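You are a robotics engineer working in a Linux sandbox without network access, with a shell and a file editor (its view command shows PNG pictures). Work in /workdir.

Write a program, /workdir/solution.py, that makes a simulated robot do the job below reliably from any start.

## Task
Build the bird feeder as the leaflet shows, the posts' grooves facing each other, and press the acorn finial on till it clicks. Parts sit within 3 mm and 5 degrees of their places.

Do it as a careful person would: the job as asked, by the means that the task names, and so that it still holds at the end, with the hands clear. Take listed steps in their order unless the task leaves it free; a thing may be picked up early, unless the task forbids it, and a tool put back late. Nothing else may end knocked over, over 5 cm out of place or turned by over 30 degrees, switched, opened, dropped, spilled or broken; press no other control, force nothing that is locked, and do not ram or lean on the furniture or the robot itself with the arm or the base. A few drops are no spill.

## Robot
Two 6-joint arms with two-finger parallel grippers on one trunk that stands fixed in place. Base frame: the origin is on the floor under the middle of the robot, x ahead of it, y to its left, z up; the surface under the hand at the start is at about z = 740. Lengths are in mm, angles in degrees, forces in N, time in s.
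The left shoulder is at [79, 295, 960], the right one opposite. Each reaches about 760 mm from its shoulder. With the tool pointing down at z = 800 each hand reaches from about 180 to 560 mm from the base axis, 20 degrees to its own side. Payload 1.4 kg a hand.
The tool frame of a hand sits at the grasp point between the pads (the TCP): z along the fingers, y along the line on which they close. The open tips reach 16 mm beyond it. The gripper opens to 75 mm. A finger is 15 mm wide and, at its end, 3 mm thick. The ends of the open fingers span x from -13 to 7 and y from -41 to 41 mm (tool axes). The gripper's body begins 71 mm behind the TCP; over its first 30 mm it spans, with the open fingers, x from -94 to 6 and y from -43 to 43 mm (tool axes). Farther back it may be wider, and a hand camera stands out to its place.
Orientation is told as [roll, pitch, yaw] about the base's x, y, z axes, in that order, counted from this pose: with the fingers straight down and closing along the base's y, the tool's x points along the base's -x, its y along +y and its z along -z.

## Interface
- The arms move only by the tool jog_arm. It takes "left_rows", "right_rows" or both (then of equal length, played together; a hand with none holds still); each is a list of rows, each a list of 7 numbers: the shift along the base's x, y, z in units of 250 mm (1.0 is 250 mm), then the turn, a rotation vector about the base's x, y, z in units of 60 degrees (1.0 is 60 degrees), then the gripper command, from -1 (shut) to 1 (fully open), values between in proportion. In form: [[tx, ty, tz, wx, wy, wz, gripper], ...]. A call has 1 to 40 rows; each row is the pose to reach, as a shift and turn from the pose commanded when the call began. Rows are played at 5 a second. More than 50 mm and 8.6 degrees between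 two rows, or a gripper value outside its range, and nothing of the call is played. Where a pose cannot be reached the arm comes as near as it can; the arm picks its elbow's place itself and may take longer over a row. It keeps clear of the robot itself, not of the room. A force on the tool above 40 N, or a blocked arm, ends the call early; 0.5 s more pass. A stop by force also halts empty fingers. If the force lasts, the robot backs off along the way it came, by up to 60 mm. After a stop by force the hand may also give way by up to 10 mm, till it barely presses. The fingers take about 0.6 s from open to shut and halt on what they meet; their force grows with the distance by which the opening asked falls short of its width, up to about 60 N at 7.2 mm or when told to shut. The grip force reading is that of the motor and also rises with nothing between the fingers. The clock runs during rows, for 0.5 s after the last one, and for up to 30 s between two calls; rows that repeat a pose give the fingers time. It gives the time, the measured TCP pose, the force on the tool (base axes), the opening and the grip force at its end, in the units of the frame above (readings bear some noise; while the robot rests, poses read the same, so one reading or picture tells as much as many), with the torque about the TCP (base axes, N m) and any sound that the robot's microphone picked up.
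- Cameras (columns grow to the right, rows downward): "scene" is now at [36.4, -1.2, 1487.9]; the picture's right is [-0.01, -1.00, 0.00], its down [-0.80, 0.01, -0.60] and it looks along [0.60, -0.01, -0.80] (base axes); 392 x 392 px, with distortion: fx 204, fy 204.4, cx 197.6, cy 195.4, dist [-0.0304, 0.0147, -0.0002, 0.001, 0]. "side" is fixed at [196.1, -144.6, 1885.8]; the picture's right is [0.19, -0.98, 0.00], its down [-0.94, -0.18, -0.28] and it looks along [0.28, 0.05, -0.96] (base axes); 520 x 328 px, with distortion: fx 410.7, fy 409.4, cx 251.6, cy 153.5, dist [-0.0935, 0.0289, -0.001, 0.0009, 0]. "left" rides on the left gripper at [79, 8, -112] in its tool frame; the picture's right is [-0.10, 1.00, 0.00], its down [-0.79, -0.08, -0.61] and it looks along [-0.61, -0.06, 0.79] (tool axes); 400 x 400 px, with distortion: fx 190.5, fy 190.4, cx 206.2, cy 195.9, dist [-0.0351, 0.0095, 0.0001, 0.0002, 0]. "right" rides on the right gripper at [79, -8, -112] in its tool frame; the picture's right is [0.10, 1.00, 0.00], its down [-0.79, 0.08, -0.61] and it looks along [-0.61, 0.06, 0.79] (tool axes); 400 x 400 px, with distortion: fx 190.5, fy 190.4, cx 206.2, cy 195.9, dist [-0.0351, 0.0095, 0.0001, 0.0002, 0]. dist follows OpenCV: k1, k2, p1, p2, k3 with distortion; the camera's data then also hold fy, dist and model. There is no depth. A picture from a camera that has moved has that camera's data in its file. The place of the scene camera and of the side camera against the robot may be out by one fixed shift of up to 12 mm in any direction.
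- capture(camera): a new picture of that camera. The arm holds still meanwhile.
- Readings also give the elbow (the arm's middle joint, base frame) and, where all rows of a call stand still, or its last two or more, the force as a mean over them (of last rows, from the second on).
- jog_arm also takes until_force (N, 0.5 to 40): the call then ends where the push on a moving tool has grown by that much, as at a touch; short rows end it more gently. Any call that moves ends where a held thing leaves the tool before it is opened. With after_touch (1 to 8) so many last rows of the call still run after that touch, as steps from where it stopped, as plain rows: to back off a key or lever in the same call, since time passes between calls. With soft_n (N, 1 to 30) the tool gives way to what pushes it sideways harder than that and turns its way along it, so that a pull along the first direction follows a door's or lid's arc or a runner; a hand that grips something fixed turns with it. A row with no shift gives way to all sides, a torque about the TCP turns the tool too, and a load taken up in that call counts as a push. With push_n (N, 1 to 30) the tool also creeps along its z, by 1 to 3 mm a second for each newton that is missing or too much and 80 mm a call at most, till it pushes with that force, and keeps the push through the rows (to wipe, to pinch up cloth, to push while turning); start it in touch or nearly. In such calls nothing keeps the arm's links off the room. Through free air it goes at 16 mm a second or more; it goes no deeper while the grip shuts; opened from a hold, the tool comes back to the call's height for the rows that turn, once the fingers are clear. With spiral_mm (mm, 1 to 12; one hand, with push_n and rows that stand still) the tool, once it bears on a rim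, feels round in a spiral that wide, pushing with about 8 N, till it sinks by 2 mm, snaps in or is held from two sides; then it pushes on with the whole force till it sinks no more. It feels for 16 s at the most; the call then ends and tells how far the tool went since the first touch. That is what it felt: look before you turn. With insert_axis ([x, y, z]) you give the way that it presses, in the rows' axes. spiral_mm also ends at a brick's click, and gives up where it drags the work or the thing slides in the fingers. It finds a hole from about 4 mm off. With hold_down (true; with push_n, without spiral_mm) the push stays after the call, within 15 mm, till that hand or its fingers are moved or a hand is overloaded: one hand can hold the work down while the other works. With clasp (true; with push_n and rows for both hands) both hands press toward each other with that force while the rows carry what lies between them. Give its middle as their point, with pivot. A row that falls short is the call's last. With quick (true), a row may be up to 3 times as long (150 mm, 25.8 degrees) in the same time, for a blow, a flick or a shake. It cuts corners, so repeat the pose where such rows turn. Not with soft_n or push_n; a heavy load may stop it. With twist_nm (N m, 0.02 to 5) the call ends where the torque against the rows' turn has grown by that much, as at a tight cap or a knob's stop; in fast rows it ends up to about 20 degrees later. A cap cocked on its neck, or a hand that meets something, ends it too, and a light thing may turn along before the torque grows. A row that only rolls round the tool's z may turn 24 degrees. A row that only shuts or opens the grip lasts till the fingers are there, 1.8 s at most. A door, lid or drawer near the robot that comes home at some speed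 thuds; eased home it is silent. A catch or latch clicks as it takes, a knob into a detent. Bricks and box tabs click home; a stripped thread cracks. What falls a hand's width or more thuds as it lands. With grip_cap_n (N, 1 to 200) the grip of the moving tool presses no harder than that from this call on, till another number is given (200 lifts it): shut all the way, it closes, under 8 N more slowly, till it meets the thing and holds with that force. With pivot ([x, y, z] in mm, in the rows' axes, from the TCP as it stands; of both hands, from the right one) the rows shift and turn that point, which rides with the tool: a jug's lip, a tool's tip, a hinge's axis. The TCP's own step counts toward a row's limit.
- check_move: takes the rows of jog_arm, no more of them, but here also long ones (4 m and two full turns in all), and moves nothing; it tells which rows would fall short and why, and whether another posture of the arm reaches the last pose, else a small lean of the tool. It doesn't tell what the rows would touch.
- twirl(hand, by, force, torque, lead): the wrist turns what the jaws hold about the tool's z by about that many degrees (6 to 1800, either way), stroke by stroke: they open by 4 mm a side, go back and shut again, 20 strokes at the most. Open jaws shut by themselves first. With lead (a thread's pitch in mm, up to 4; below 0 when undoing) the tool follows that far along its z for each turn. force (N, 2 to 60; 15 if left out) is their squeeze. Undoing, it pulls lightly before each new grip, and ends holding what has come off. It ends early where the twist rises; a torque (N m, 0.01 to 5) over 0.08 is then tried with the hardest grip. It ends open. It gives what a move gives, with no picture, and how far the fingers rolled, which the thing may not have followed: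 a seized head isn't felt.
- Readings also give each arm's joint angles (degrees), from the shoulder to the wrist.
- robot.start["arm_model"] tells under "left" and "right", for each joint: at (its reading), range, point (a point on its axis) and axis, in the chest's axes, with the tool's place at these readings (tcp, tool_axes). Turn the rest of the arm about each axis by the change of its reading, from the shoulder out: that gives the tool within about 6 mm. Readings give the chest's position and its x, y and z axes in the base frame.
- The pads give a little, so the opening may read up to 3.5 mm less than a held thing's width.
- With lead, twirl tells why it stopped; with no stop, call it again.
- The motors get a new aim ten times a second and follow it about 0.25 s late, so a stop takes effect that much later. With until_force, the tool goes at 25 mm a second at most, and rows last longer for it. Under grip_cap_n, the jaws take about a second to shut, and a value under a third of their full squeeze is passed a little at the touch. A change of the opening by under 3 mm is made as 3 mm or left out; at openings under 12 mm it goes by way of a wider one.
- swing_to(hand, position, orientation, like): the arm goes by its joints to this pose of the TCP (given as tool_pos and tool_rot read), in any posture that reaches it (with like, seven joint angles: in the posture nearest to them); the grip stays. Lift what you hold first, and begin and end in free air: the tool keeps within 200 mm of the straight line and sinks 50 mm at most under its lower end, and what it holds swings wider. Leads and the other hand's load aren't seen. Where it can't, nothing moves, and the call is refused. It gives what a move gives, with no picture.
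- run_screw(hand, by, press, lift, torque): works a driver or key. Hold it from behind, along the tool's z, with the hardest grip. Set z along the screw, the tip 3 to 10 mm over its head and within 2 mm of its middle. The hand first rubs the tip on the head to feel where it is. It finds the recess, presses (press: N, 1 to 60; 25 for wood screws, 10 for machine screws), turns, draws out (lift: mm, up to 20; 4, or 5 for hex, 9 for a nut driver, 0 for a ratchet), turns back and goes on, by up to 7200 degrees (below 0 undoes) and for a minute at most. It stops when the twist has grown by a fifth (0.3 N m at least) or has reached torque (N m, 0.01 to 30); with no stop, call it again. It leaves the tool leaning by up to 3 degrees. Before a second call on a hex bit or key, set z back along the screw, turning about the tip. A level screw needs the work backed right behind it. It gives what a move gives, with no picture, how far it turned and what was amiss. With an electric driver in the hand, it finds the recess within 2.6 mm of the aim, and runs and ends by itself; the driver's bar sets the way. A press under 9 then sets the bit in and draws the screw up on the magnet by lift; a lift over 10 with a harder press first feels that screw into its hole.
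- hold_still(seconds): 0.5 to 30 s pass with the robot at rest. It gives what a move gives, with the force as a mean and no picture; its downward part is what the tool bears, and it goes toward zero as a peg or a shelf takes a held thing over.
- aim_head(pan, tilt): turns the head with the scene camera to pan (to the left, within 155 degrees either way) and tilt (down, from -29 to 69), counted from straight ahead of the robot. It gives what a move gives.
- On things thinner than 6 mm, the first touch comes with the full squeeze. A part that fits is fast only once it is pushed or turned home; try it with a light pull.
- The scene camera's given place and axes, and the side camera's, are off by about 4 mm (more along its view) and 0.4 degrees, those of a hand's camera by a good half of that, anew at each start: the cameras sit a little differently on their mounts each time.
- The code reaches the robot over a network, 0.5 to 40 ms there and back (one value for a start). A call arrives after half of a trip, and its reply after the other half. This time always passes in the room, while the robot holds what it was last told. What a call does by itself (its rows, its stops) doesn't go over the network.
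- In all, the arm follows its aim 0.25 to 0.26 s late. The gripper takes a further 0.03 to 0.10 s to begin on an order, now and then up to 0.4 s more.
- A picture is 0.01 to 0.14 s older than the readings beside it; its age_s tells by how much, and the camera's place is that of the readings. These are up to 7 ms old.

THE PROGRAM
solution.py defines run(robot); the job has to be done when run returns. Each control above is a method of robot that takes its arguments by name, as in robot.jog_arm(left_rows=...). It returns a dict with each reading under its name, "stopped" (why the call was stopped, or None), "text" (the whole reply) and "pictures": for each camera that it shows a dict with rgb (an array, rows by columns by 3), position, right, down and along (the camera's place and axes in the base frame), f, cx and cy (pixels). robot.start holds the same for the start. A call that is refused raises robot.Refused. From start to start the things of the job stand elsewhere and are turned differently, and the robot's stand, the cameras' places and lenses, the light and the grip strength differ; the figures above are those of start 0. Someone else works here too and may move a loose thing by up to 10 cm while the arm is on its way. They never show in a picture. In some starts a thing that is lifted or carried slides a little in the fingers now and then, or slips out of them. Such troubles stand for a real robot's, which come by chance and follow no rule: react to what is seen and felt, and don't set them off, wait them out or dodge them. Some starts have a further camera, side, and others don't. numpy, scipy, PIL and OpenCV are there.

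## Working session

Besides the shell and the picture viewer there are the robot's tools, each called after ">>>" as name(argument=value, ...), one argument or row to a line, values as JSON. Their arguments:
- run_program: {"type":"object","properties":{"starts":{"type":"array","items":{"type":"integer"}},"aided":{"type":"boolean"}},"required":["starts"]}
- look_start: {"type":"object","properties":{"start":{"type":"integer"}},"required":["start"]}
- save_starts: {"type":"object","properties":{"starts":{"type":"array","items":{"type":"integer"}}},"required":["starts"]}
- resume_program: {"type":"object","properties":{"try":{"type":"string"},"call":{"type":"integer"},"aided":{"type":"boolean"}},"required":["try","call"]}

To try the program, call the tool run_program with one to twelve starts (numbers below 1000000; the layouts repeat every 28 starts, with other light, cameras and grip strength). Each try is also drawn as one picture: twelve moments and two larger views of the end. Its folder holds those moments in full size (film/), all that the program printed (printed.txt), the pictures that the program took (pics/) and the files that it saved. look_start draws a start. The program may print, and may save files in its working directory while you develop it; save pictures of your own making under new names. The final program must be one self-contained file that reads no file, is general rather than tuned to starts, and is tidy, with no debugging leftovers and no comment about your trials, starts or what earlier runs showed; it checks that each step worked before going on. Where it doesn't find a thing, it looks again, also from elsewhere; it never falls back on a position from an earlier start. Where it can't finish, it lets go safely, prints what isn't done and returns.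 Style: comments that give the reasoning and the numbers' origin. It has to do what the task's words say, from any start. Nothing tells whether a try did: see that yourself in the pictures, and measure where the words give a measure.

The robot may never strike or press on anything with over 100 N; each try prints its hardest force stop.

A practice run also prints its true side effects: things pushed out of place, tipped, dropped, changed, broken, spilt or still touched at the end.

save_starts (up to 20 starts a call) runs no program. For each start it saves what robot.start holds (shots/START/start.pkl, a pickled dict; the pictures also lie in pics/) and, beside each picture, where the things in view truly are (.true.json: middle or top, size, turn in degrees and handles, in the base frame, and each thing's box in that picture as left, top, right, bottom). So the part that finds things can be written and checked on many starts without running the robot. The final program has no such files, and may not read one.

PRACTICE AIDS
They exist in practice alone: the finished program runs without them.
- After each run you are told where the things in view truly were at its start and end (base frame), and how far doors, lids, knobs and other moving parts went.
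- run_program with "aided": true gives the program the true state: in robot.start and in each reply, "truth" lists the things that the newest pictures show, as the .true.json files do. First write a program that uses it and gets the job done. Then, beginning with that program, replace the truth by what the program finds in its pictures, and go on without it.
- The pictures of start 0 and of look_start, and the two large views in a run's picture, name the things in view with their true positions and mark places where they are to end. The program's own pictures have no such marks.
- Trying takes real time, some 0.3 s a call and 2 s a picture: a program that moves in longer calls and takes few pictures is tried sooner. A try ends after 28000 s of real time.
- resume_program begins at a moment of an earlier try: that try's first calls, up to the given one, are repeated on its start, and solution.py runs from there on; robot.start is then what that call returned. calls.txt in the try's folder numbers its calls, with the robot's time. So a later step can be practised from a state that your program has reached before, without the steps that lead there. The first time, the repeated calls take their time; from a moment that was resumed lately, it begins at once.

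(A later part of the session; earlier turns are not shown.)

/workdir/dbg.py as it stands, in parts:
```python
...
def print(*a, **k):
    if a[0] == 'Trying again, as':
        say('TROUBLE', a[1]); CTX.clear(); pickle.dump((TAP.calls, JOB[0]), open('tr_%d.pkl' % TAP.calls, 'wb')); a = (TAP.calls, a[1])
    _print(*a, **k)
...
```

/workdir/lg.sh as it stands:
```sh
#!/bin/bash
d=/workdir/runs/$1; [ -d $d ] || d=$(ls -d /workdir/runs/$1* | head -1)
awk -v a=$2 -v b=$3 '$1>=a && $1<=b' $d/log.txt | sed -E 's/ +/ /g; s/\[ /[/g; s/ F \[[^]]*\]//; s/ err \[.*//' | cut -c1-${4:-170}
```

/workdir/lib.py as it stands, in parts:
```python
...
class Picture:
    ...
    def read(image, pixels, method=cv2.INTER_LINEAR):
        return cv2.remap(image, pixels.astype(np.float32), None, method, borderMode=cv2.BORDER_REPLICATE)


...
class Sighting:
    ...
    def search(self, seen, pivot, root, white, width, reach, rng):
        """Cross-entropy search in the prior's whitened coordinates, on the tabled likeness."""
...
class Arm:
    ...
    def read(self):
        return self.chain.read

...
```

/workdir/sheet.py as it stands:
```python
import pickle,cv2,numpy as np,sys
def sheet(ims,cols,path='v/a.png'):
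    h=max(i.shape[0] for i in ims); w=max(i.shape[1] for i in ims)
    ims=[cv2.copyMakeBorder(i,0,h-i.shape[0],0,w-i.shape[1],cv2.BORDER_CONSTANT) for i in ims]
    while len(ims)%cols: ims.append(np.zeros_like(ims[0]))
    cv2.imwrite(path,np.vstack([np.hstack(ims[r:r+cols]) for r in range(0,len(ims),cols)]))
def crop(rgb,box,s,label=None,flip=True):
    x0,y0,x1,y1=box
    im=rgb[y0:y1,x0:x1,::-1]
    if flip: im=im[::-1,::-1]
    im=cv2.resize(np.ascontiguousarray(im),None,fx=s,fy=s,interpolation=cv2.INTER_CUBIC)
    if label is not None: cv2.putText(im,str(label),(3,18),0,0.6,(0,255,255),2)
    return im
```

```bash
cd /workdir; ./lg.sh 023_start27 228 252 190 | grep -v "confirm base"; echo ....; ./lg.sh 023_start19 204 228 190 | grep -v "confirm base"
```

```text
 228 443.8 line l miss [0.4 -0.3 0.5] 
 229 445.3 grip 0 gap 3.0 
 230 447.5 line l miss [0.4 -0.3 -0. ] 
 230 447.5 SEAT wall [436. -92. 764.1]
 231 453.5 travel l [436.9 -91.2 978.3] q [-44. 47.3 42.1 57. -18.4 -34.5]
 232 453.5 pic 63 base:592/0.72/2 roof:451/0.79/3 frame:312/0.99/3 post:165/0.75/7 post:327/0.85/8 post:403/0.90/6 wall:185/1.00/0 rel [-3.7 -1.1 123.4] [-0.9 0.1 -0. ] gap 3.0
 232 453.5 confirm wall True 419/0.89/1.00/2 rel [-4.4 -1. 123.9] [-0.8 0.2 -0.2] gap 3.0 doubt [0.2, 0.3, 0.4, 0.3, 0.1, 0.1]
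 232 453.5 SECOND LOOK
 233 459.3 travel r [314.2 -190.2 976.6] q [10.3 -42.6 149.3 13.3 24.1 13.5]
 234 459.3 pic 64 base:602/0.90/1 panel:262/0.98/1 post:333/0.91/0 post:416/0.87/0 post:328/0.95/1 roof:186/0.94/2 post:232/0.99/0 rel [-4.2 -0.8 123.7] [-0.7 0.1 -0.2] gap 3.0
 234 459.3 confirm wall True 202/0.66/0.41/15 rel [-4.5 -0.6 139.4] [-0.7 1. -0.2] gap 3.0 doubt [0.6, 0.6, 0.5, 0.7, 0.4, 0.4]
 235 461.2 line l miss [-0.4 -0.5 0. ] rel [0.4 -0.5 114. ] [0. 0. -0.1] gap 3.0 
 236 461.2 pic 65 base:642/0.86/3 roof:392/0.81/0 frame:304/0.98/2 post:289/0.88/12 post:318/0.93/7 post:338/0.92/1 post:425/0.92/0 wall:170/1.00/0 cone:172/0.81/2 rel [-0.1 -0.6 113.2] [0.1
 236 461.2 confirm wall True 415/0.83/1.00/0 rel [-0.1 -0.5 113.3] [0.1 -0.3 -0. ] gap 3.0 doubt [0.2, 0.5, 0.4, 0.5, 0.2, 0.1]
 237 464.2 line l miss [-0.4 -1.6 1.1] rel [-4.2 -0.5 113.8] [0.1 12.1 -0.4] gap 3.0 
 238 465.7 stroke False corner [-11.7 -2.9 0.4] rel [-10.6 -2.6 110.1] [-0.6 13.3 -0.3] gap 3.0
 239 467.2 stroke False corner [-12.7 -3.2 -0. ] rel [-11.6 -2.9 109.8] [-0.8 13.4 -0.3] gap 3.0
 240 468.8 stroke False corner [-14.2 -3.7 -0.7] rel [-13. -3.5 109.3] [-0.8 13.6 -0.2] gap 3.0
 240 468.8 ENTER wall False [0. 0.]
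 241 469.9 line l miss [-0.4 -0.3 -0.5] rel [-5.4 -0.8 115.3] [-0.3 12. -0. ] gap 3.0 
 242 471.4 stroke False corner [-12.4 -4.7 1.6] rel [-11.3 -4.6 111.2] [-0.9 13. -0.1] gap 3.0
 243 472.9 stroke False corner [-13.1 -3.7 1.4] rel [-12. -3.3 111.3] [-0.9 13.5 -0.4] gap 3.0
 244 474.4 stroke False corner [-14. -3.8 0.4] rel [-12.8 -3.4 110.4] [-0.9 13.7 -0.4] gap 3.0
 244 474.4 ENTER wall False [0. 0.]
 245 475.6 line l miss [0.8 0.2 1. ] rel [-5.3 1.6 113.8] [0.2 12. -0.2] gap 3.0 
 246 477.1 stroke False corner [-12. -4. 1.4] rel [-10.9 -3.9 111. ] [-0.8 13.2 -0. ] gap 3.0
 247 478.6 stroke False corner [-13.8 -4.9 1. ] rel [-12.6 -4.7 111. ] [-1. 13.6 -0.1] gap 3.0
 248 480.1 stroke False corner [-14.6 -4.8 0.7] rel [-13.4 -4.5 110.8] [-1.1 13.8 -0.3] gap 3.0
 248 480.1 ENTER wall False [0.3 0.4]
 249 483.2 line l miss [-0.7 0.4 -0.3] rel [-0.5 -1. 124.3] [-0.3 0. -0.2] gap 3.0 
 249 483.2 SECOND LOOK
 250 486.1 travel r [292.5 -137.2 979.7] q [47.1 -41. 148.3 12. -24.3 -16.4]
 251 486.1 pic 66 base:501/0.84/2 panel:437/0.99/0 roof:486/0.97/0 post:482/0.89/6 post:448/0.80/0 post:209/0.79/0 pane:159/0.79/0 rel [-0.9 -1. 124.8] [-0.3 0. -0.2] gap 3.0
 251 486.1 confirm wall True 255/0.71/0.40/2 rel [-0.3 -1.3 124.8] [-0.3 -0.8 -0.2] gap 3.0 doubt [0.7, 0.3, 0.5, 0.3, 0.2, 0.2]
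 252 487.9 line l miss [-0.3 -0.6 0.7] rel [0.6 -0.5 113.3] [-0. -0. 0.3] gap 3.0 
....
 204 426.9 line l miss [-0.2 0. 0.9] 
 204 426.9 SEAT wall [357.6 -24.9 764. ]
 205 433.0 travel l [358.5 -21.9 977.2] q [-47.6 34.3 59.2 75. -13.9 -55.5]
 206 433.0 pic 58 base:579/0.57/2 roof:568/0.82/3 frame:350/0.97/1 post:262/0.82/8 post:376/0.90/0 post:190/0.94/1 post:330/0.87/3 rel [1.5 -0.6 122. ] [-0.1 0.2 0.1] gap 3.0
 206 433.0 confirm wall True 319/0.84/1.00/2 rel [0.7 -0.4 121.7] [-0.2 0.5 -0.1] gap 3.0 doubt [0.2, 0.4, 0.6, 0.4, 0.2, 0.2]
 206 433.0 SECOND LOOK
 207 439.2 travel r [322. -175.7 976.4] q [0.6 -10.3 125.6 48.7 58.2 71.9]
 208 439.2 pic 59 base:376/0.90/2 panel:161/0.91/1 post :188/0.99/0 post:501/0.94/2 post:456/0.89/3 post:342/0.95/0 post:401/0.80/1 rel [0.8 -0.2 121.7] [-0.2 0.5 -0.1] gap 3.0
 208 439.2 confirm wall True 224/0.89/0.97/0 rel [0.9 -0.2 121.7] [-0.2 0.5 -0.1] gap 3.0 doubt [0.2, 0.4, 0.5, 0.4, 0.2, 0.1]
 209 440.7 line l miss [-0.6 -0.5 3.2] rel [-0.9 -0.2 110.8] [-0.4 0.2 -0. ] gap 3.0 
 210 440.7 pic 60 base:595/0.74/3 roof:571/0.83/2 frame:337/0.95/1 post:272/0.85/2 post:417/0.90/2 post:237/0.92/0 post:310/0.86/2 rel [-1.4 -0.1 110.2] [-0.6 0.3 -0. ] gap 3.0
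 210 440.7 confirm wall True 318/0.82/1.00/0 rel [-1.3 -0.1 110.1] [-0.6 0.2 0. ] gap 3.0 doubt [0.2, 0.4, 0.5, 0.4, 0.1, 0.1]
 211 442.8 line l miss [-0.2 -0.4 0.5] rel [4.5 -0.4 114.2] [-0.3 -11.6 0. ] gap 3.0 
 212 444.3 stroke True corner [5.7 -1. -5.2] rel [4.8 -1. 103.4] [-0.2 -11.8 -0. ] gap 3.0
 213 450.1 stroke True corner [-7. -0.9 -11.2] rel [-7. -0.9 88.8] [-0.1 -0. -0.1] gap 3.0
 213 450.1 sweep
 214 454.8 stroke True corner [-1.6 0.5 -12.4] rel [-1.6 0.5 87.6] [0.2 0.1 0. ] gap 3.0
 214 454.8 ENTER wall True [0. 0.]
 215 458.7 stroke True corner [0.3 -0.3 -93.9] rel [0.3 -0.3 6.1] [0.2 -0. 0.2] gap 3.0
 216 461.9 stroke True corner [0.3 -0. -21.4] rel [0.3 -0. 78.6] [0.1 0.1 0. ] gap 3.0
 216 461.9 sweep
 217 466.6 stroke True corner [1.9 -1.2 -13.5] rel [1.9 -1.2 86.5] [-0.1 -0. 0.2] gap 3.0
 218 470.5 stroke True corner [-0.5 -0.7 -94. ] rel [-0.5 -0.7 6. ] [-0.1 -0. 0.2] gap 3.0
 219 473.7 stroke True corner [0. 0.3 -22.5] rel [0. 0.3 77.5] [-0.1 0. 0. ] gap 3.0
 219 473.7 sweep
 220 478.4 stroke True corner [-1. 0.1 -13.8] rel [-1. 0.1 86.2] [-0. -0. 0.2] gap 3.0
 221 482.3 stroke True corner [0.9 -0.9 -94. ] rel [0.9 -0.9 6. ] [0.2 -0. -0.1] gap 3.0
 222 485.4 stroke True corner [0.1 0.3 -21.6] rel [0.1 0.3 78.4] [-0.1 0.1 0.1] gap 3.0
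 222 485.4 sweep
 223 490.2 stroke True corner [-1.6 -0.2 -13.1] rel [-1.6 -0.2 86.9] [0.2 0. -0.2] gap 3.0
 224 494.1 stroke True corner [0.8 -0.8 -94.2] rel [0.8 -0.8 5.8] [0.1 -0.1 0.3] gap 3.0
 225 497.2 stroke True corner [0.1 0.3 -20.8] rel [0.1 0.3 79.2] [0.1 -0. 0.1] gap 3.0
 225 497.2 sweep
 226 501.9 stroke True corner [-0.7 0.3 -15. ] rel [-0.7 0.3 85. ] [-0. 0.4 -0.1] gap 3.0
 226 501.9 LOWER wall False
 227 503.9 line l miss [-0.2 -0.1 -0.1] rel [-0.1 -0.1 124.1] [-0.2 -0. 0. ] gap 3.0 
 227 503.9 TROUBLE the wall does not go home
 227 503.9 SEAT wall [357.6 -24.9 764. ]
 228 509.5 travel r [211.6 -508.9 1008. ] q [-54.7 6.5 91.1 82.3 0.3 -0.5]
```

```bash
cd /workdir; ./lg.sh 023_start19 229 266 150 | grep -E "confirm wall|LOWER|-9[0-9]\.|-100|misfit"; echo ...; ./lg.sh 023_start5 252 290 150 | grep -E "confirm pane|LOWER|-9[0-9]\.|-100|-8[0-9]\.|misfit"; echo ...;  ./lg.sh 023_start27 252 430 150 | grep -E "confirm wall|LOWER|misfit"; python show.py 023_start27 63-66 -s 2.2 -b 0,0,400,400 -c 2
```

```text
 230 510.6 confirm wall True 317/0.86/1.00/0 rel [-0.6 0.9 121.9] [0.1 0.1 0.1] gap 3.0 doubt [0.2, 0.4, 0.5, 0.4, 0.1, 0.1]
 232 516.3 confirm wall True 236/0.89/0.95/0 rel [-0.5 0.7 121.8] [0.1 0. 0.2] gap 3.0 doubt [0.2, 0.4, 0.4, 0.4, 0.1, 0.1]
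 234 517.8 confirm wall True 315/0.89/1.00/0 rel [0.3 -1. 112.7] [-0.2 -0.1 -0. ] gap 3.0 doubt [0.1, 0.4, 0.4, 0.4, 0.1, 0.1]
 239 535.8 stroke True corner [-0.1 -0.5 -95. ] rel [-0.1 -0.5 5. ] [0.1 -0. 0. ] gap 3.0
 242 547.6 stroke True corner [-0.9 -0.9 -94.6] rel [-0.9 -0.9 5.4] [0. -0. 0.4] gap 3.0
 245 559.4 stroke True corner [0.2 -0.5 -94.9] rel [0.2 -0.5 5.1] [0.1 -0.1 -0.1] gap 3.0
 248 571.2 stroke True corner [-0.1 -0.4 -94.7] rel [-0.1 -0.4 5.3] [0. -0.1 0.3] gap 3.0
 250 579.1 LOWER wall False
 254 587.4 confirm wall True 315/0.88/1.00/0 rel [1.2 -0.4 122.6] [0. 0.1 0. ] gap 3.0 doubt [0.1, 0.4, 0.4, 0.4, 0.1, 0.1]
 256 593.1 confirm wall True 235/0.84/0.98/0 rel [1.2 -0.4 122.6] [0. 0. 0.] gap 3.0 doubt [0.1, 0.3, 0.3, 0.3, 0.1, 0.1]
 258 594.6 confirm wall True 314/0.84/1.00/0 rel [-0.1 -2.1 112.9] [-0.3 0.1 0.1] gap 3.0 doubt [0.1, 0.3, 0.3, 0.3, 0.1, 0.1]
 263 612.6 stroke True corner [1.2 -1.2 -95. ] rel [1.2 -1.2 5. ] [-0.1 0. 0.2] gap 3.0
 263 612.6 LOWER wall True
 266 615.9 confirm wall True 47/0.85/0.95/0 rel [-0.2 0. -0. ] [0.5 -0. 0.1] gap 22.1 doubt [0.4, 0.8, 0.1, 0.2, 0.3, 0.4]
 266 615.9 misfit 0.16 
...
 254 535.5 confirm pane True 326/0.90/0.96/2 rel [2.3 0.8 123.5] [0.4 -1.4 0. ] gap 3.0 doubt [0.2, 0.4, 0.5, 0.2, 0.1, 0.2]
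 256 541.2 confirm pane True 256/0.82/0.90/0 rel [0.4 0.9 125.4] [0.5 0.1 -0. ] gap 3.0 doubt [0.4, 0.6, 0.3, 0.4, 0.3, 0.4]
 258 542.7 confirm pane True 331/0.86/0.98/1 rel [-2.1 -2.2 111. ] [-0.4 0.6 -0.1] gap 3.0 doubt [0.2, 0.4, 0.3, 0.3, 0.2, 0.2]
 263 561.4 stroke True corner [0.4 0.1 -92.8] rel [0.4 0.1 7.2] [-0.1 -0.3 0.2] gap 3.0
 266 573.1 stroke True corner [0.4 0.1 -93. ] rel [0.4 0.1 7. ] [0. -0.3 0.1] gap 3.0
 269 584.9 stroke True corner [0.3 -0.5 -92.9] rel [0.3 -0.5 7.1] [0. -0.3 -0. ] gap 3.0
 272 596.7 stroke True corner [-0.6 0.3 -93.1] rel [-0.6 0.3 6.9] [0.1 -0. 0.3] gap 3.0
 274 604.5 LOWER pane False
 278 612.8 confirm pane True 329/0.87/0.98/3 rel [1.9 0.1 115.6] [0.2 -2.6 -0.1] gap 3.0 doubt [0.5, 0.9, 2.1, 1.1, 0.6, 0.2]
 280 618.6 confirm pane True 269/0.83/0.94/1 rel [1.5 0.2 113.5] [0.2 -0.9 -0.1] gap 3.0 doubt [0.4, 0.6, 0.2, 0.4, 0.3, 0.4]
 282 620.1 confirm pane True 324/0.87/0.96/0 rel [-0.5 1. 115.3] [0.2 0.1 0.3] gap 3.0 doubt [0.2, 0.3, 0.3, 0.3, 0.2, 0.2]
 287 639.1 stroke True corner [-1. -0.4 -98.1] rel [-1. -0.4 1.9] [-0. 0. 0.1] gap 3.0
 287 639.1 LOWER pane True
 290 642.4 confirm pane True 138/0.93/0.96/0 rel [-0.3 1. 1.2] [1.2 0.1 0.5] gap 22.0 doubt [1.8, 2.2, 1.1, 1.1, 1.0, 1.9]
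 290 642.4 misfit 0.40 
...
 253 487.9 confirm wall True 417/0.84/1.00/0 rel [0.2 -0. 111.8] [-0.3 -0.1 0.3] gap 3.0 doubt [0.1, 0.3, 0.3, 0.3, 0.1, 0.1]
 269 511.9 confirm wall True 257/0.71/0.40/1 rel [-0.6 -0.3 124.1] [-0.3 0.1 -0.1] gap 3.0 doubt [0.7, 0.3, 0.5, 0.3, 0.2, 0.2]
 271 513.5 confirm wall True 418/0.85/1.00/0 rel [-0.9 0.7 112.2] [0. 0.1 0.1] gap 3.0 doubt [0.1, 0.3, 0.3, 0.2, 0.1, 0.1]
 286 536.4 confirm wall True 246/0.68/0.43/1 rel [-0.4 -1.1 123.9] [-0.3 0. -0.2] gap 3.0 doubt [0.7, 0.3, 0.4, 0.2, 0.2, 0.2]
 288 538.0 confirm wall True 418/0.85/1.00/0 rel [-0.3 0.6 111.9] [-0.1 -0.2 0. ] gap 3.0 doubt [0.1, 0.2, 0.2, 0.2, 0.1, 0.1]
 304 565.4 confirm wall True 418/0.87/0.99/0 rel [-0.7 -1. 123.8] [-0.4 -0. 0.3] gap 3.0 doubt [0.1, 0.2, 0.2, 0.2, 0.1, 0.1]
 306 570.4 confirm wall True 250/0.63/0.47/0 rel [-1. -1.1 124. ] [-0.4 -0. 0.3] gap 3.0 doubt [0.2, 0.2, 0.2, 0.2, 0.1, 0.1]
 308 571.9 confirm wall True 418/0.88/1.00/0 rel [0.8 0.5 109.7] [0.3 -0.3 -0. ] gap 3.0 doubt [0.1, 0.2, 0.2, 0.2, 0.1, 0.1]
 325 597.1 confirm wall True 247/0.71/0.44/1 rel [-0.7 -1. 124.5] [-0.2 0.1 -0.2] gap 3.0 doubt [0.6, 0.3, 0.4, 0.2, 0.2, 0.2]
 328 599.7 confirm wall True 418/0.87/1.00/0 rel [0.7 0.3 112.4] [-0.2 -0.3 0.1] gap 3.0 doubt [0.1, 0.2, 0.2, 0.1, 0.1, 0.1]
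 348 628.2 confirm wall True 255/0.65/0.46/0 rel [-0.8 -1.8 125.4] [-0.2 0.2 -0.2] gap 3.0 doubt [0.7, 0.3, 0.4, 0.2, 0.2, 0.2]
 350 629.8 confirm wall True 417/0.85/1.00/0 rel [1.4 -0.1 111.2] [0. -0.8 0. ] gap 3.0 doubt [0.1, 0.2, 0.2, 0.1, 0.1, 0.1]
 366 654.0 confirm wall True 254/0.72/0.46/0 rel [-0.4 -1.5 125. ] [-0.2 0.2 -0.1] gap 3.0 doubt [0.6, 0.3, 0.5, 0.2, 0.2, 0.2]
 368 655.6 confirm wall True 418/0.83/1.00/0 rel [1.5 0.5 111.5] [0. -0.6 0.1] gap 3.0 doubt [0.1, 0.2, 0.2, 0.1, 0.1, 0.1]
 384 683.3 confirm wall True 418/0.87/1.00/0 rel [1.1 0.7 122.6] [-0.1 -0.3 0.1] gap 3.0 doubt [0.1, 0.2, 0.2, 0.1, 0.1, 0.1]
 386 688.3 confirm wall True 252/0.60/0.59/0 rel [1.2 0.7 122.4] [-0. -0.3 0.2] gap 3.0 doubt [0.2, 0.2, 0.2, 0.1, 0.1, 0.1]
 388 689.8 confirm wall True 417/0.89/1.00/0 rel [2.3 -0.2 110.7] [-0.1 -0.5 -0.1] gap 3.0 doubt [0.1, 0.1, 0.2, 0.1, 0.1, 0.1]
 403 712.8 confirm wall True 247/0.62/0.44/0 rel [-0.7 -0.3 124.4] [-0.2 0.2 -0.4] gap 3.0 doubt [0.6, 0.3, 0.4, 0.2, 0.2, 0.2]
 405 714.3 confirm wall True 417/0.87/1.00/0 rel [1.7 0.6 111.2] [-0.1 -0.5 0.1] gap 3.0 doubt [0.1, 0.1, 0.1, 0.1, 0.1, 0.1]
 420 737.3 confirm wall False 274/0.53/0.53/3 rel [-0.8 -0.5 125.8] [-0.2 0.3 -0.3] gap 3.0 doubt [0.8, 0.8, 0.7, 0.2, 0.2, 0.2]
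 420 737.3 confirm wall True 305/0.86/0.42/4 rel [-0.7 -1.4 108.5] [-0.4 0.5 -0.5] gap 3.0 doubt [0.9, 0.4, 0.2, 0.3, 0.7, 0.8]
 422 738.9 confirm wall True 414/0.90/1.00/8 rel [-0.7 -0.3 114.8] [-0.3 0.1 0.1] gap 3.0 doubt [0.1, 0.2, 0.3, 0.2, 0.1, 0.1]
 427 758.5 LOWER wall True
 430 761.7 confirm wall True 104/0.87/0.73/0 rel [0. 0.1 0. ] [-0.3 -0. -0.4] gap 22.0 doubt [0.4, 0.8, 0.1, 0.2, 0.5, 0.5]
 430 761.7 misfit 0.08 
```

View /workdir/v/a.png

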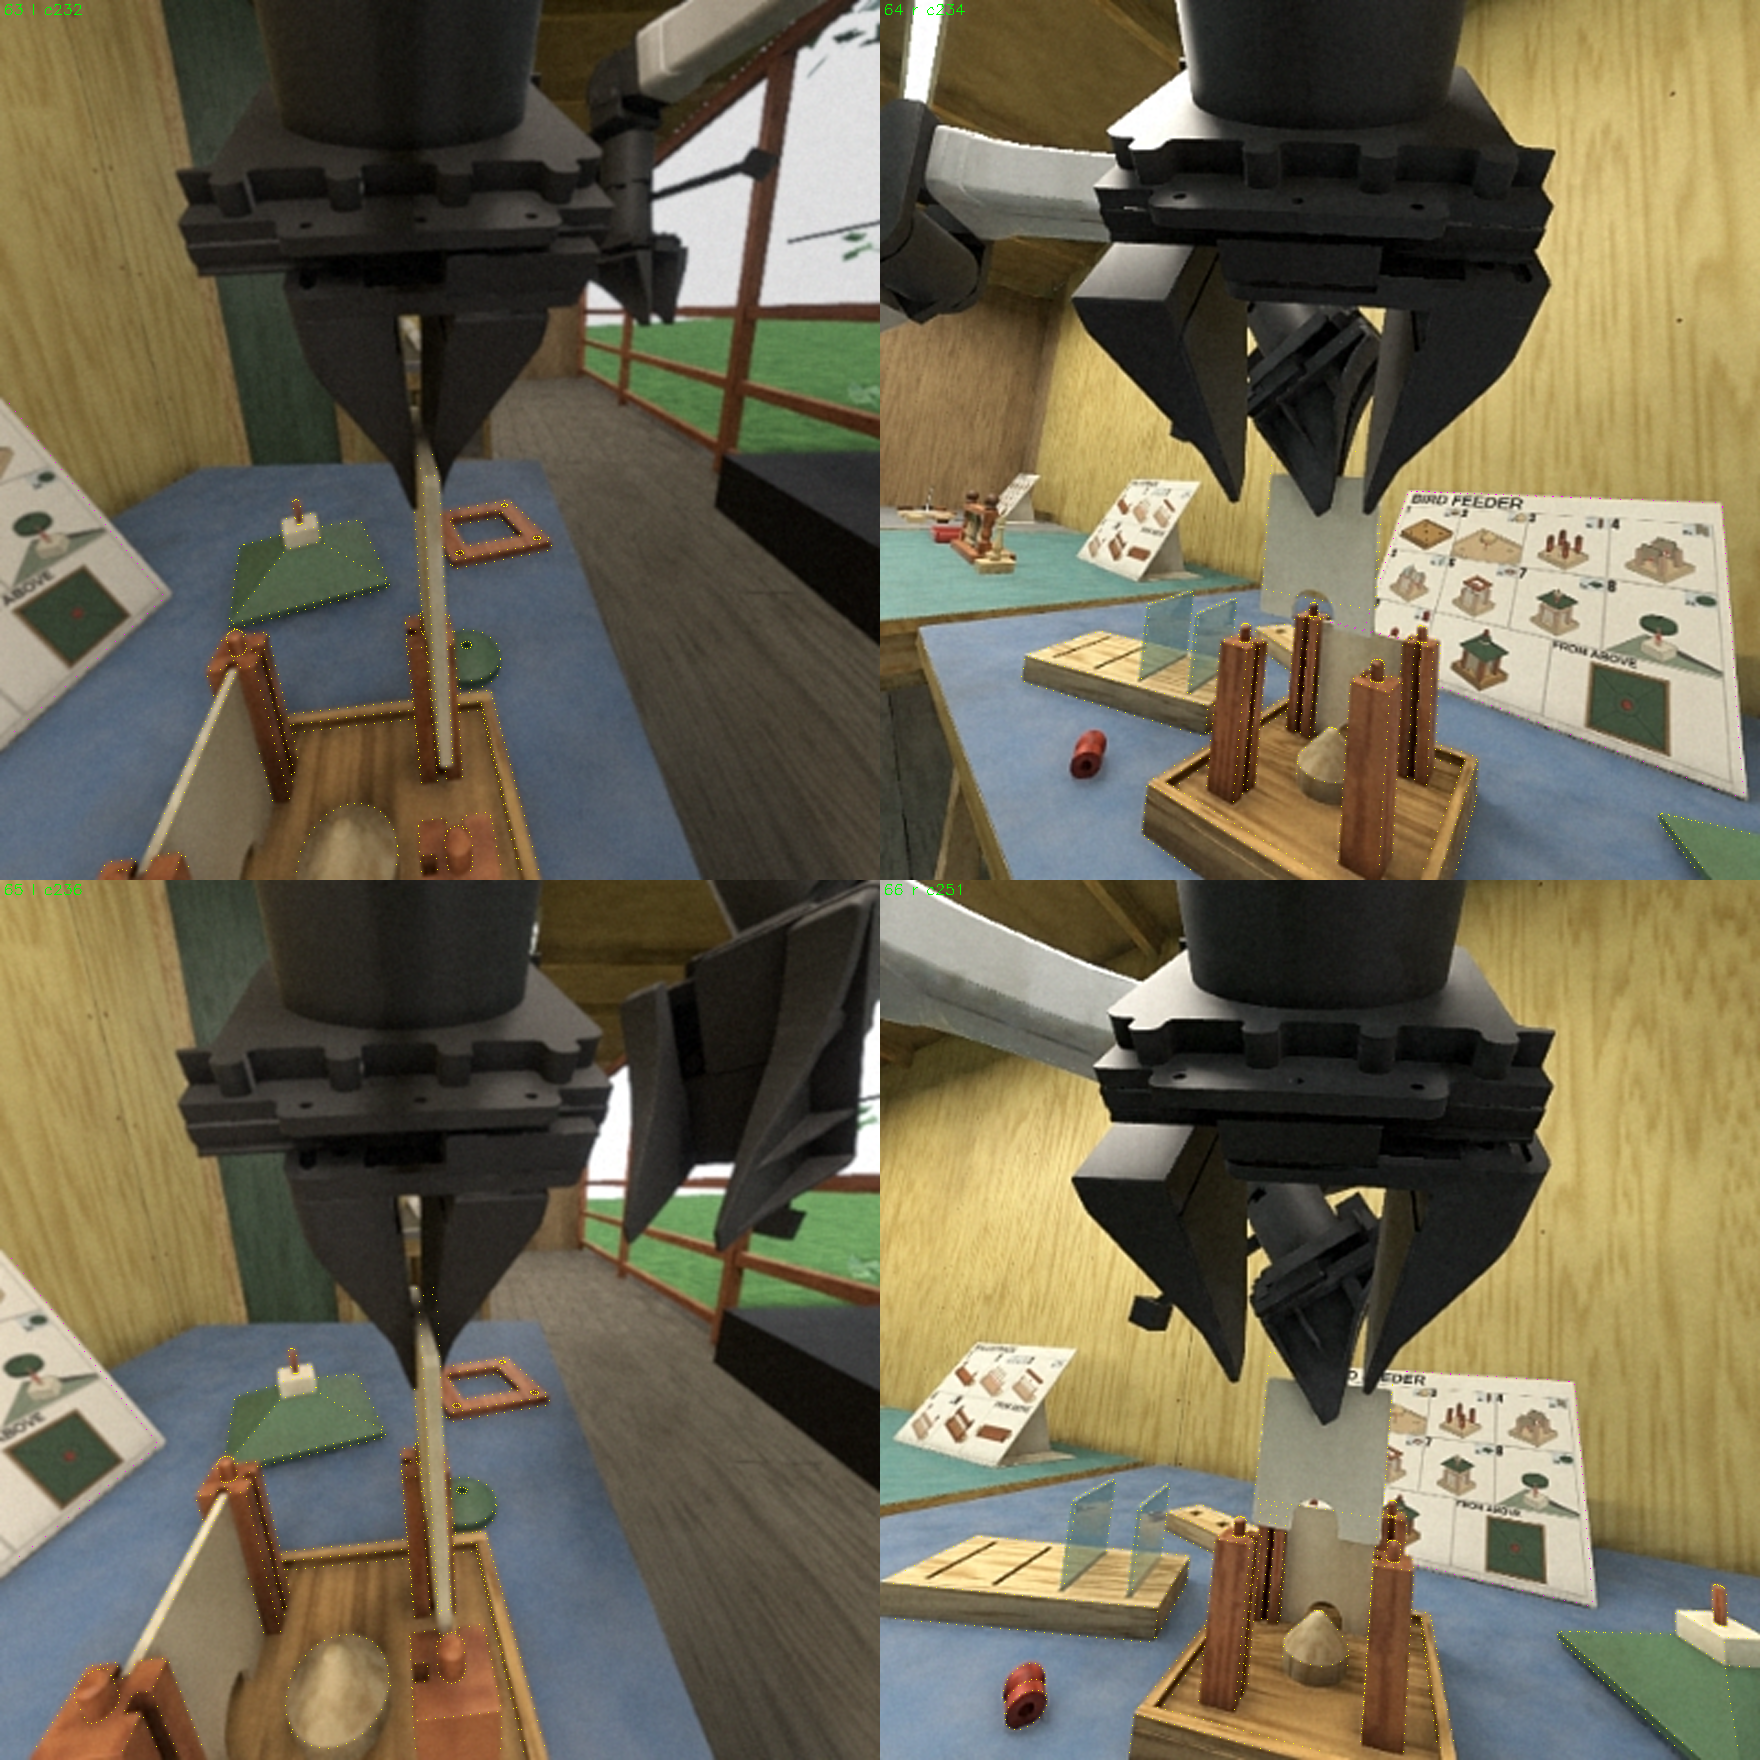

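```bash
cd /workdir; cat > /tmp/c.py <<'E'
import glob,re,numpy as np
for f in sorted(glob.glob('/workdir/runs/02[013]*/log.txt')):
    L=open(f).read().split('\n'); out=[]; tag=''
    for i,l in enumerate(L):
        m=re.search(r'PICK (wall|pane) (\w)\w* tilt (\d+)',l)
        if m: tag=m.group(2)+m.group(3)
        if re.search(r'ENTER (wall|pane) True',l):
            m=re.search(r'rel \[([^\]]*)\] \[([^\]]*)\] F \[([^\]]*)\]',L[i+1])
            if m: out.append('%s:%.1f'%(tag,float(m.group(1).split()[2])))
    print(f.split('/')[3],' '.join(out))
E
python /tmp/c.py; grep -E "^ *(215|218|239|263) " runs/023_start19/log.txt | cut -c1-200;  grep -E "^ *(263|266|287) " runs/023_start5/log.txt | cut -c1-200; python show.py 023_start19 58-60 64-68 -s 1.6 -b 70,0,330,300 -c 4
```

```text
021_start1 l45:-0.6 l25:0.9 r35:-0.3 l25:-0.4
021_start14 l35:2.0 r30:-0.9 l35:-0.9 l40:-1.3 l30:-0.7
021_start15 l40:-0.2 r35:-0.7 l40:0.7 l45:-0.7 l35:0.3
021_start6 l35:1.3 l20:0.8 l30:0.4 l20:1.4
021_start8 l45:-0.3 r30:0.1 l45:0.6 l45:0.4 l35:1.9
021_start9 l40:1.2 l25:0.8 r30:0.1 l25:4.3
023_start10 l5:-0.4 l5:1.2 l15:0.1 l10:0.0
023_start11 l20:-0.3 l15:0.7 l20:0.1 l15:0.5
023_start12 l50:0.1 l25:3.1 l30:1.3 l25:0.5
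023_start13 l30:1.0 l15:0.6 l20:0.6 l15:-0.4
023_start16 l50:0.2 l30:1.3 l45:0.3 l30:1.5
023_start17 l35:-0.4 r30:-1.5 l35:-0.9 l40:-0.2 l30:0.4
023_start18 l30:-0.1 r30:0.1 l30:0.2 l35:0.1 l25:2.3
023_start19 l45:1.1 l20:6.1 l20:5.0 l20:5.0 l30:0.7 l20:0.1
023_start20 l25:-0.9 l45:-2.3 l25:0.4 r30:-0.7 l25:-0.4
023_start22 
023_start27 l55:-1.3 l35:0.6 r35:1.0 r40:-0.8
023_start5 l50:-0.0 l20:0.4 l25:1.5 l20:7.2 l20:1.9
 215  458.7   stroke True corner [  0.3  -0.3 -93.9] rel [ 0.3 -0.3  6.1] [ 0.2 -0.   0.2] F [0.9 1.1 6.5] gap 3.0
 218  470.5   stroke True corner [ -0.5  -0.7 -94. ] rel [-0.5 -0.7  6. ] [-0.1 -0.   0.2] F [-1.2  0.4  5.1] gap 3.0
 239  535.8   stroke True corner [ -0.1  -0.5 -95. ] rel [-0.1 -0.5  5. ] [ 0.1 -0.   0. ] F [-1.1 -0.3  4.5] gap 3.0
 263  612.6   stroke True corner [  1.2  -1.2 -95. ] rel [ 1.2 -1.2  5. ] [-0.1  0.   0.2] F [-0.1  2.2  4.4] gap 3.0
 263  612.6  LOWER wall True
 263  561.4   stroke True corner [  0.4   0.1 -92.8] rel [0.4 0.1 7.2] [-0.1 -0.3  0.2] F [ 0.9 -0.7  7.1] gap 3.0
 266  573.1   stroke True corner [  0.4   0.1 -93. ] rel [0.4 0.1 7. ] [ 0.  -0.3  0.1] F [-1.1  0.4  6. ] gap 3.0
 287  639.1   stroke True corner [ -1.   -0.4 -98.1] rel [-1.  -0.4  1.9] [-0.   0.   0.1] F [ 0.5 -0.9  4.3] gap 3.0
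 287  639.1  LOWER pane True
```

View /workdir/v/a.png

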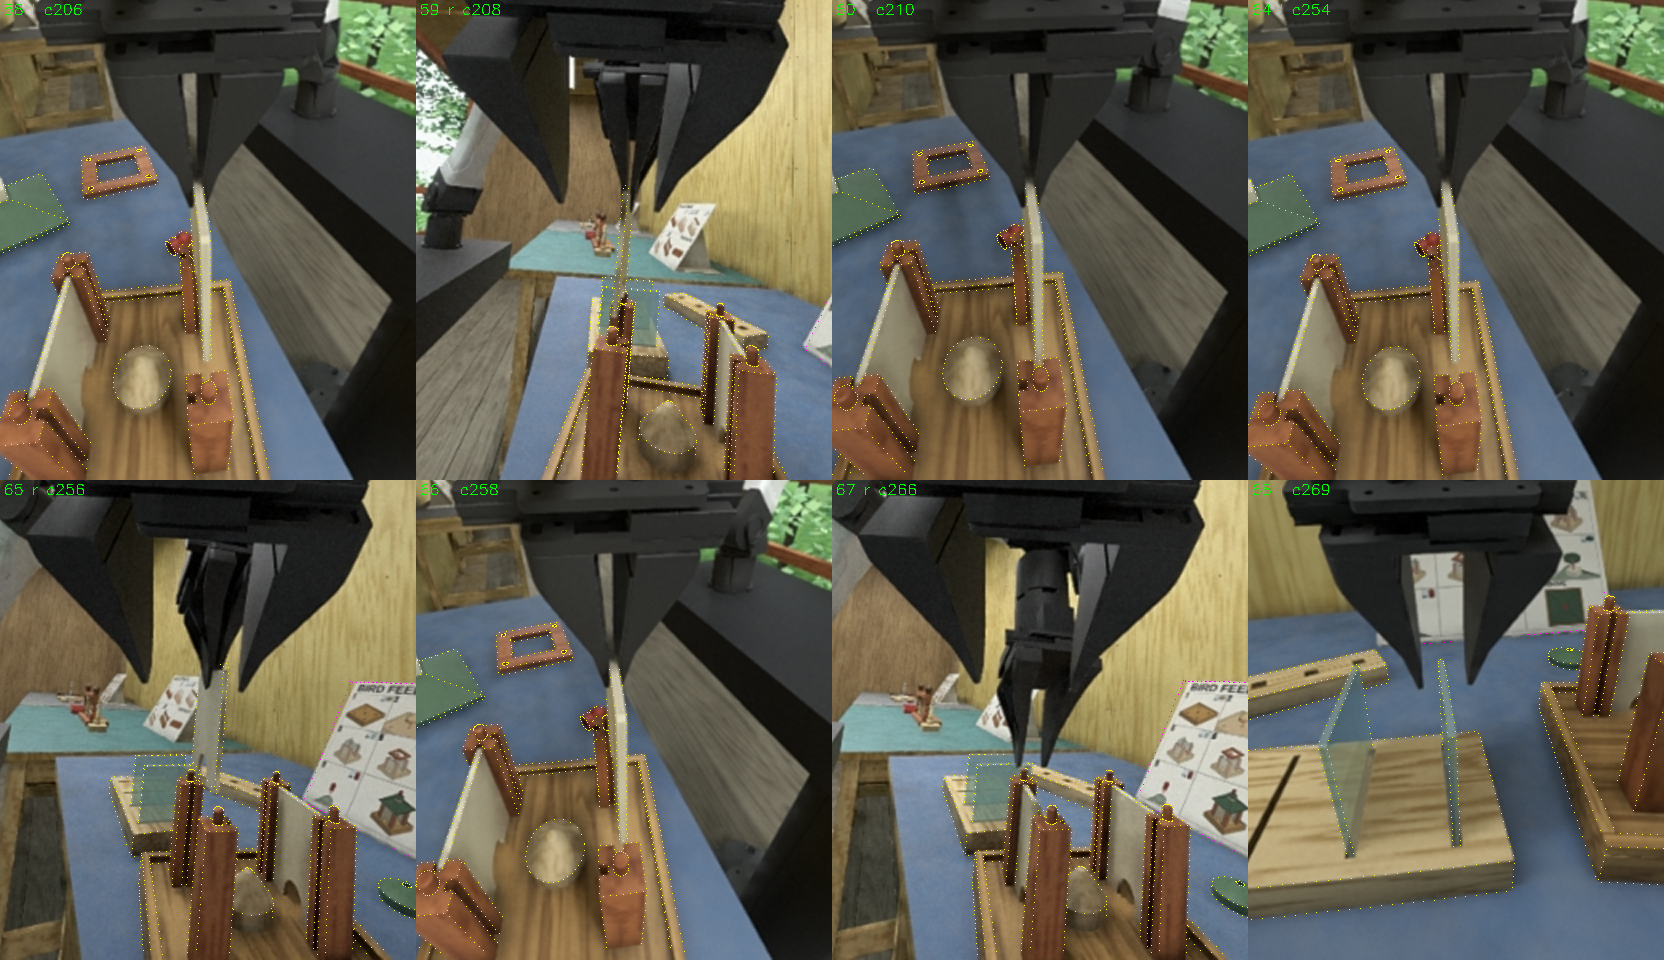

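```bash
cd /workdir && wc -l src/* && grep -c . /tmp/plan4.txt; grep FAILED /tmp/plan4.txt | head; tail -3 /tmp/plan4.txt; ps aux | grep t_plan | head -3
```

```text
   163 src/10_geometry.py
   229 src/20_shapes.py
   345 src/30_picture.py
   150 src/40_estimate.py
   316 src/50_arm.py
   293 src/60_scene.py
   189 src/70_plan.py
   126 src/80_fitting.py
   295 src/85_skills.py
   271 src/90_job.py
  2377 total
20
17 21s con r29|DRAG l14 40,0,29 1.9>1.2|pos l19|pos l45|pos l19|pos r25|pos l25|pos l19|wal l34|wal r34|wal l34|pan l39|pan l29|fra r25|roo r34|cup r39|^aco r91|aco r63
18 5s con r9|pos l29|pos r19|pos l29|pos r0|pos l25|pos l25|wal l29|wal r29|wal l29|pan l34|pan l25|fra r14|roo r25|cup r29|aco r63
19 4s con l19|pos l19|pos r14|pos l25|pos l19|pos r9|pos l29|wal l45|wal l19|pan l29|pan l19|fra r9|roo r19|cup r29|aco r73!7
```

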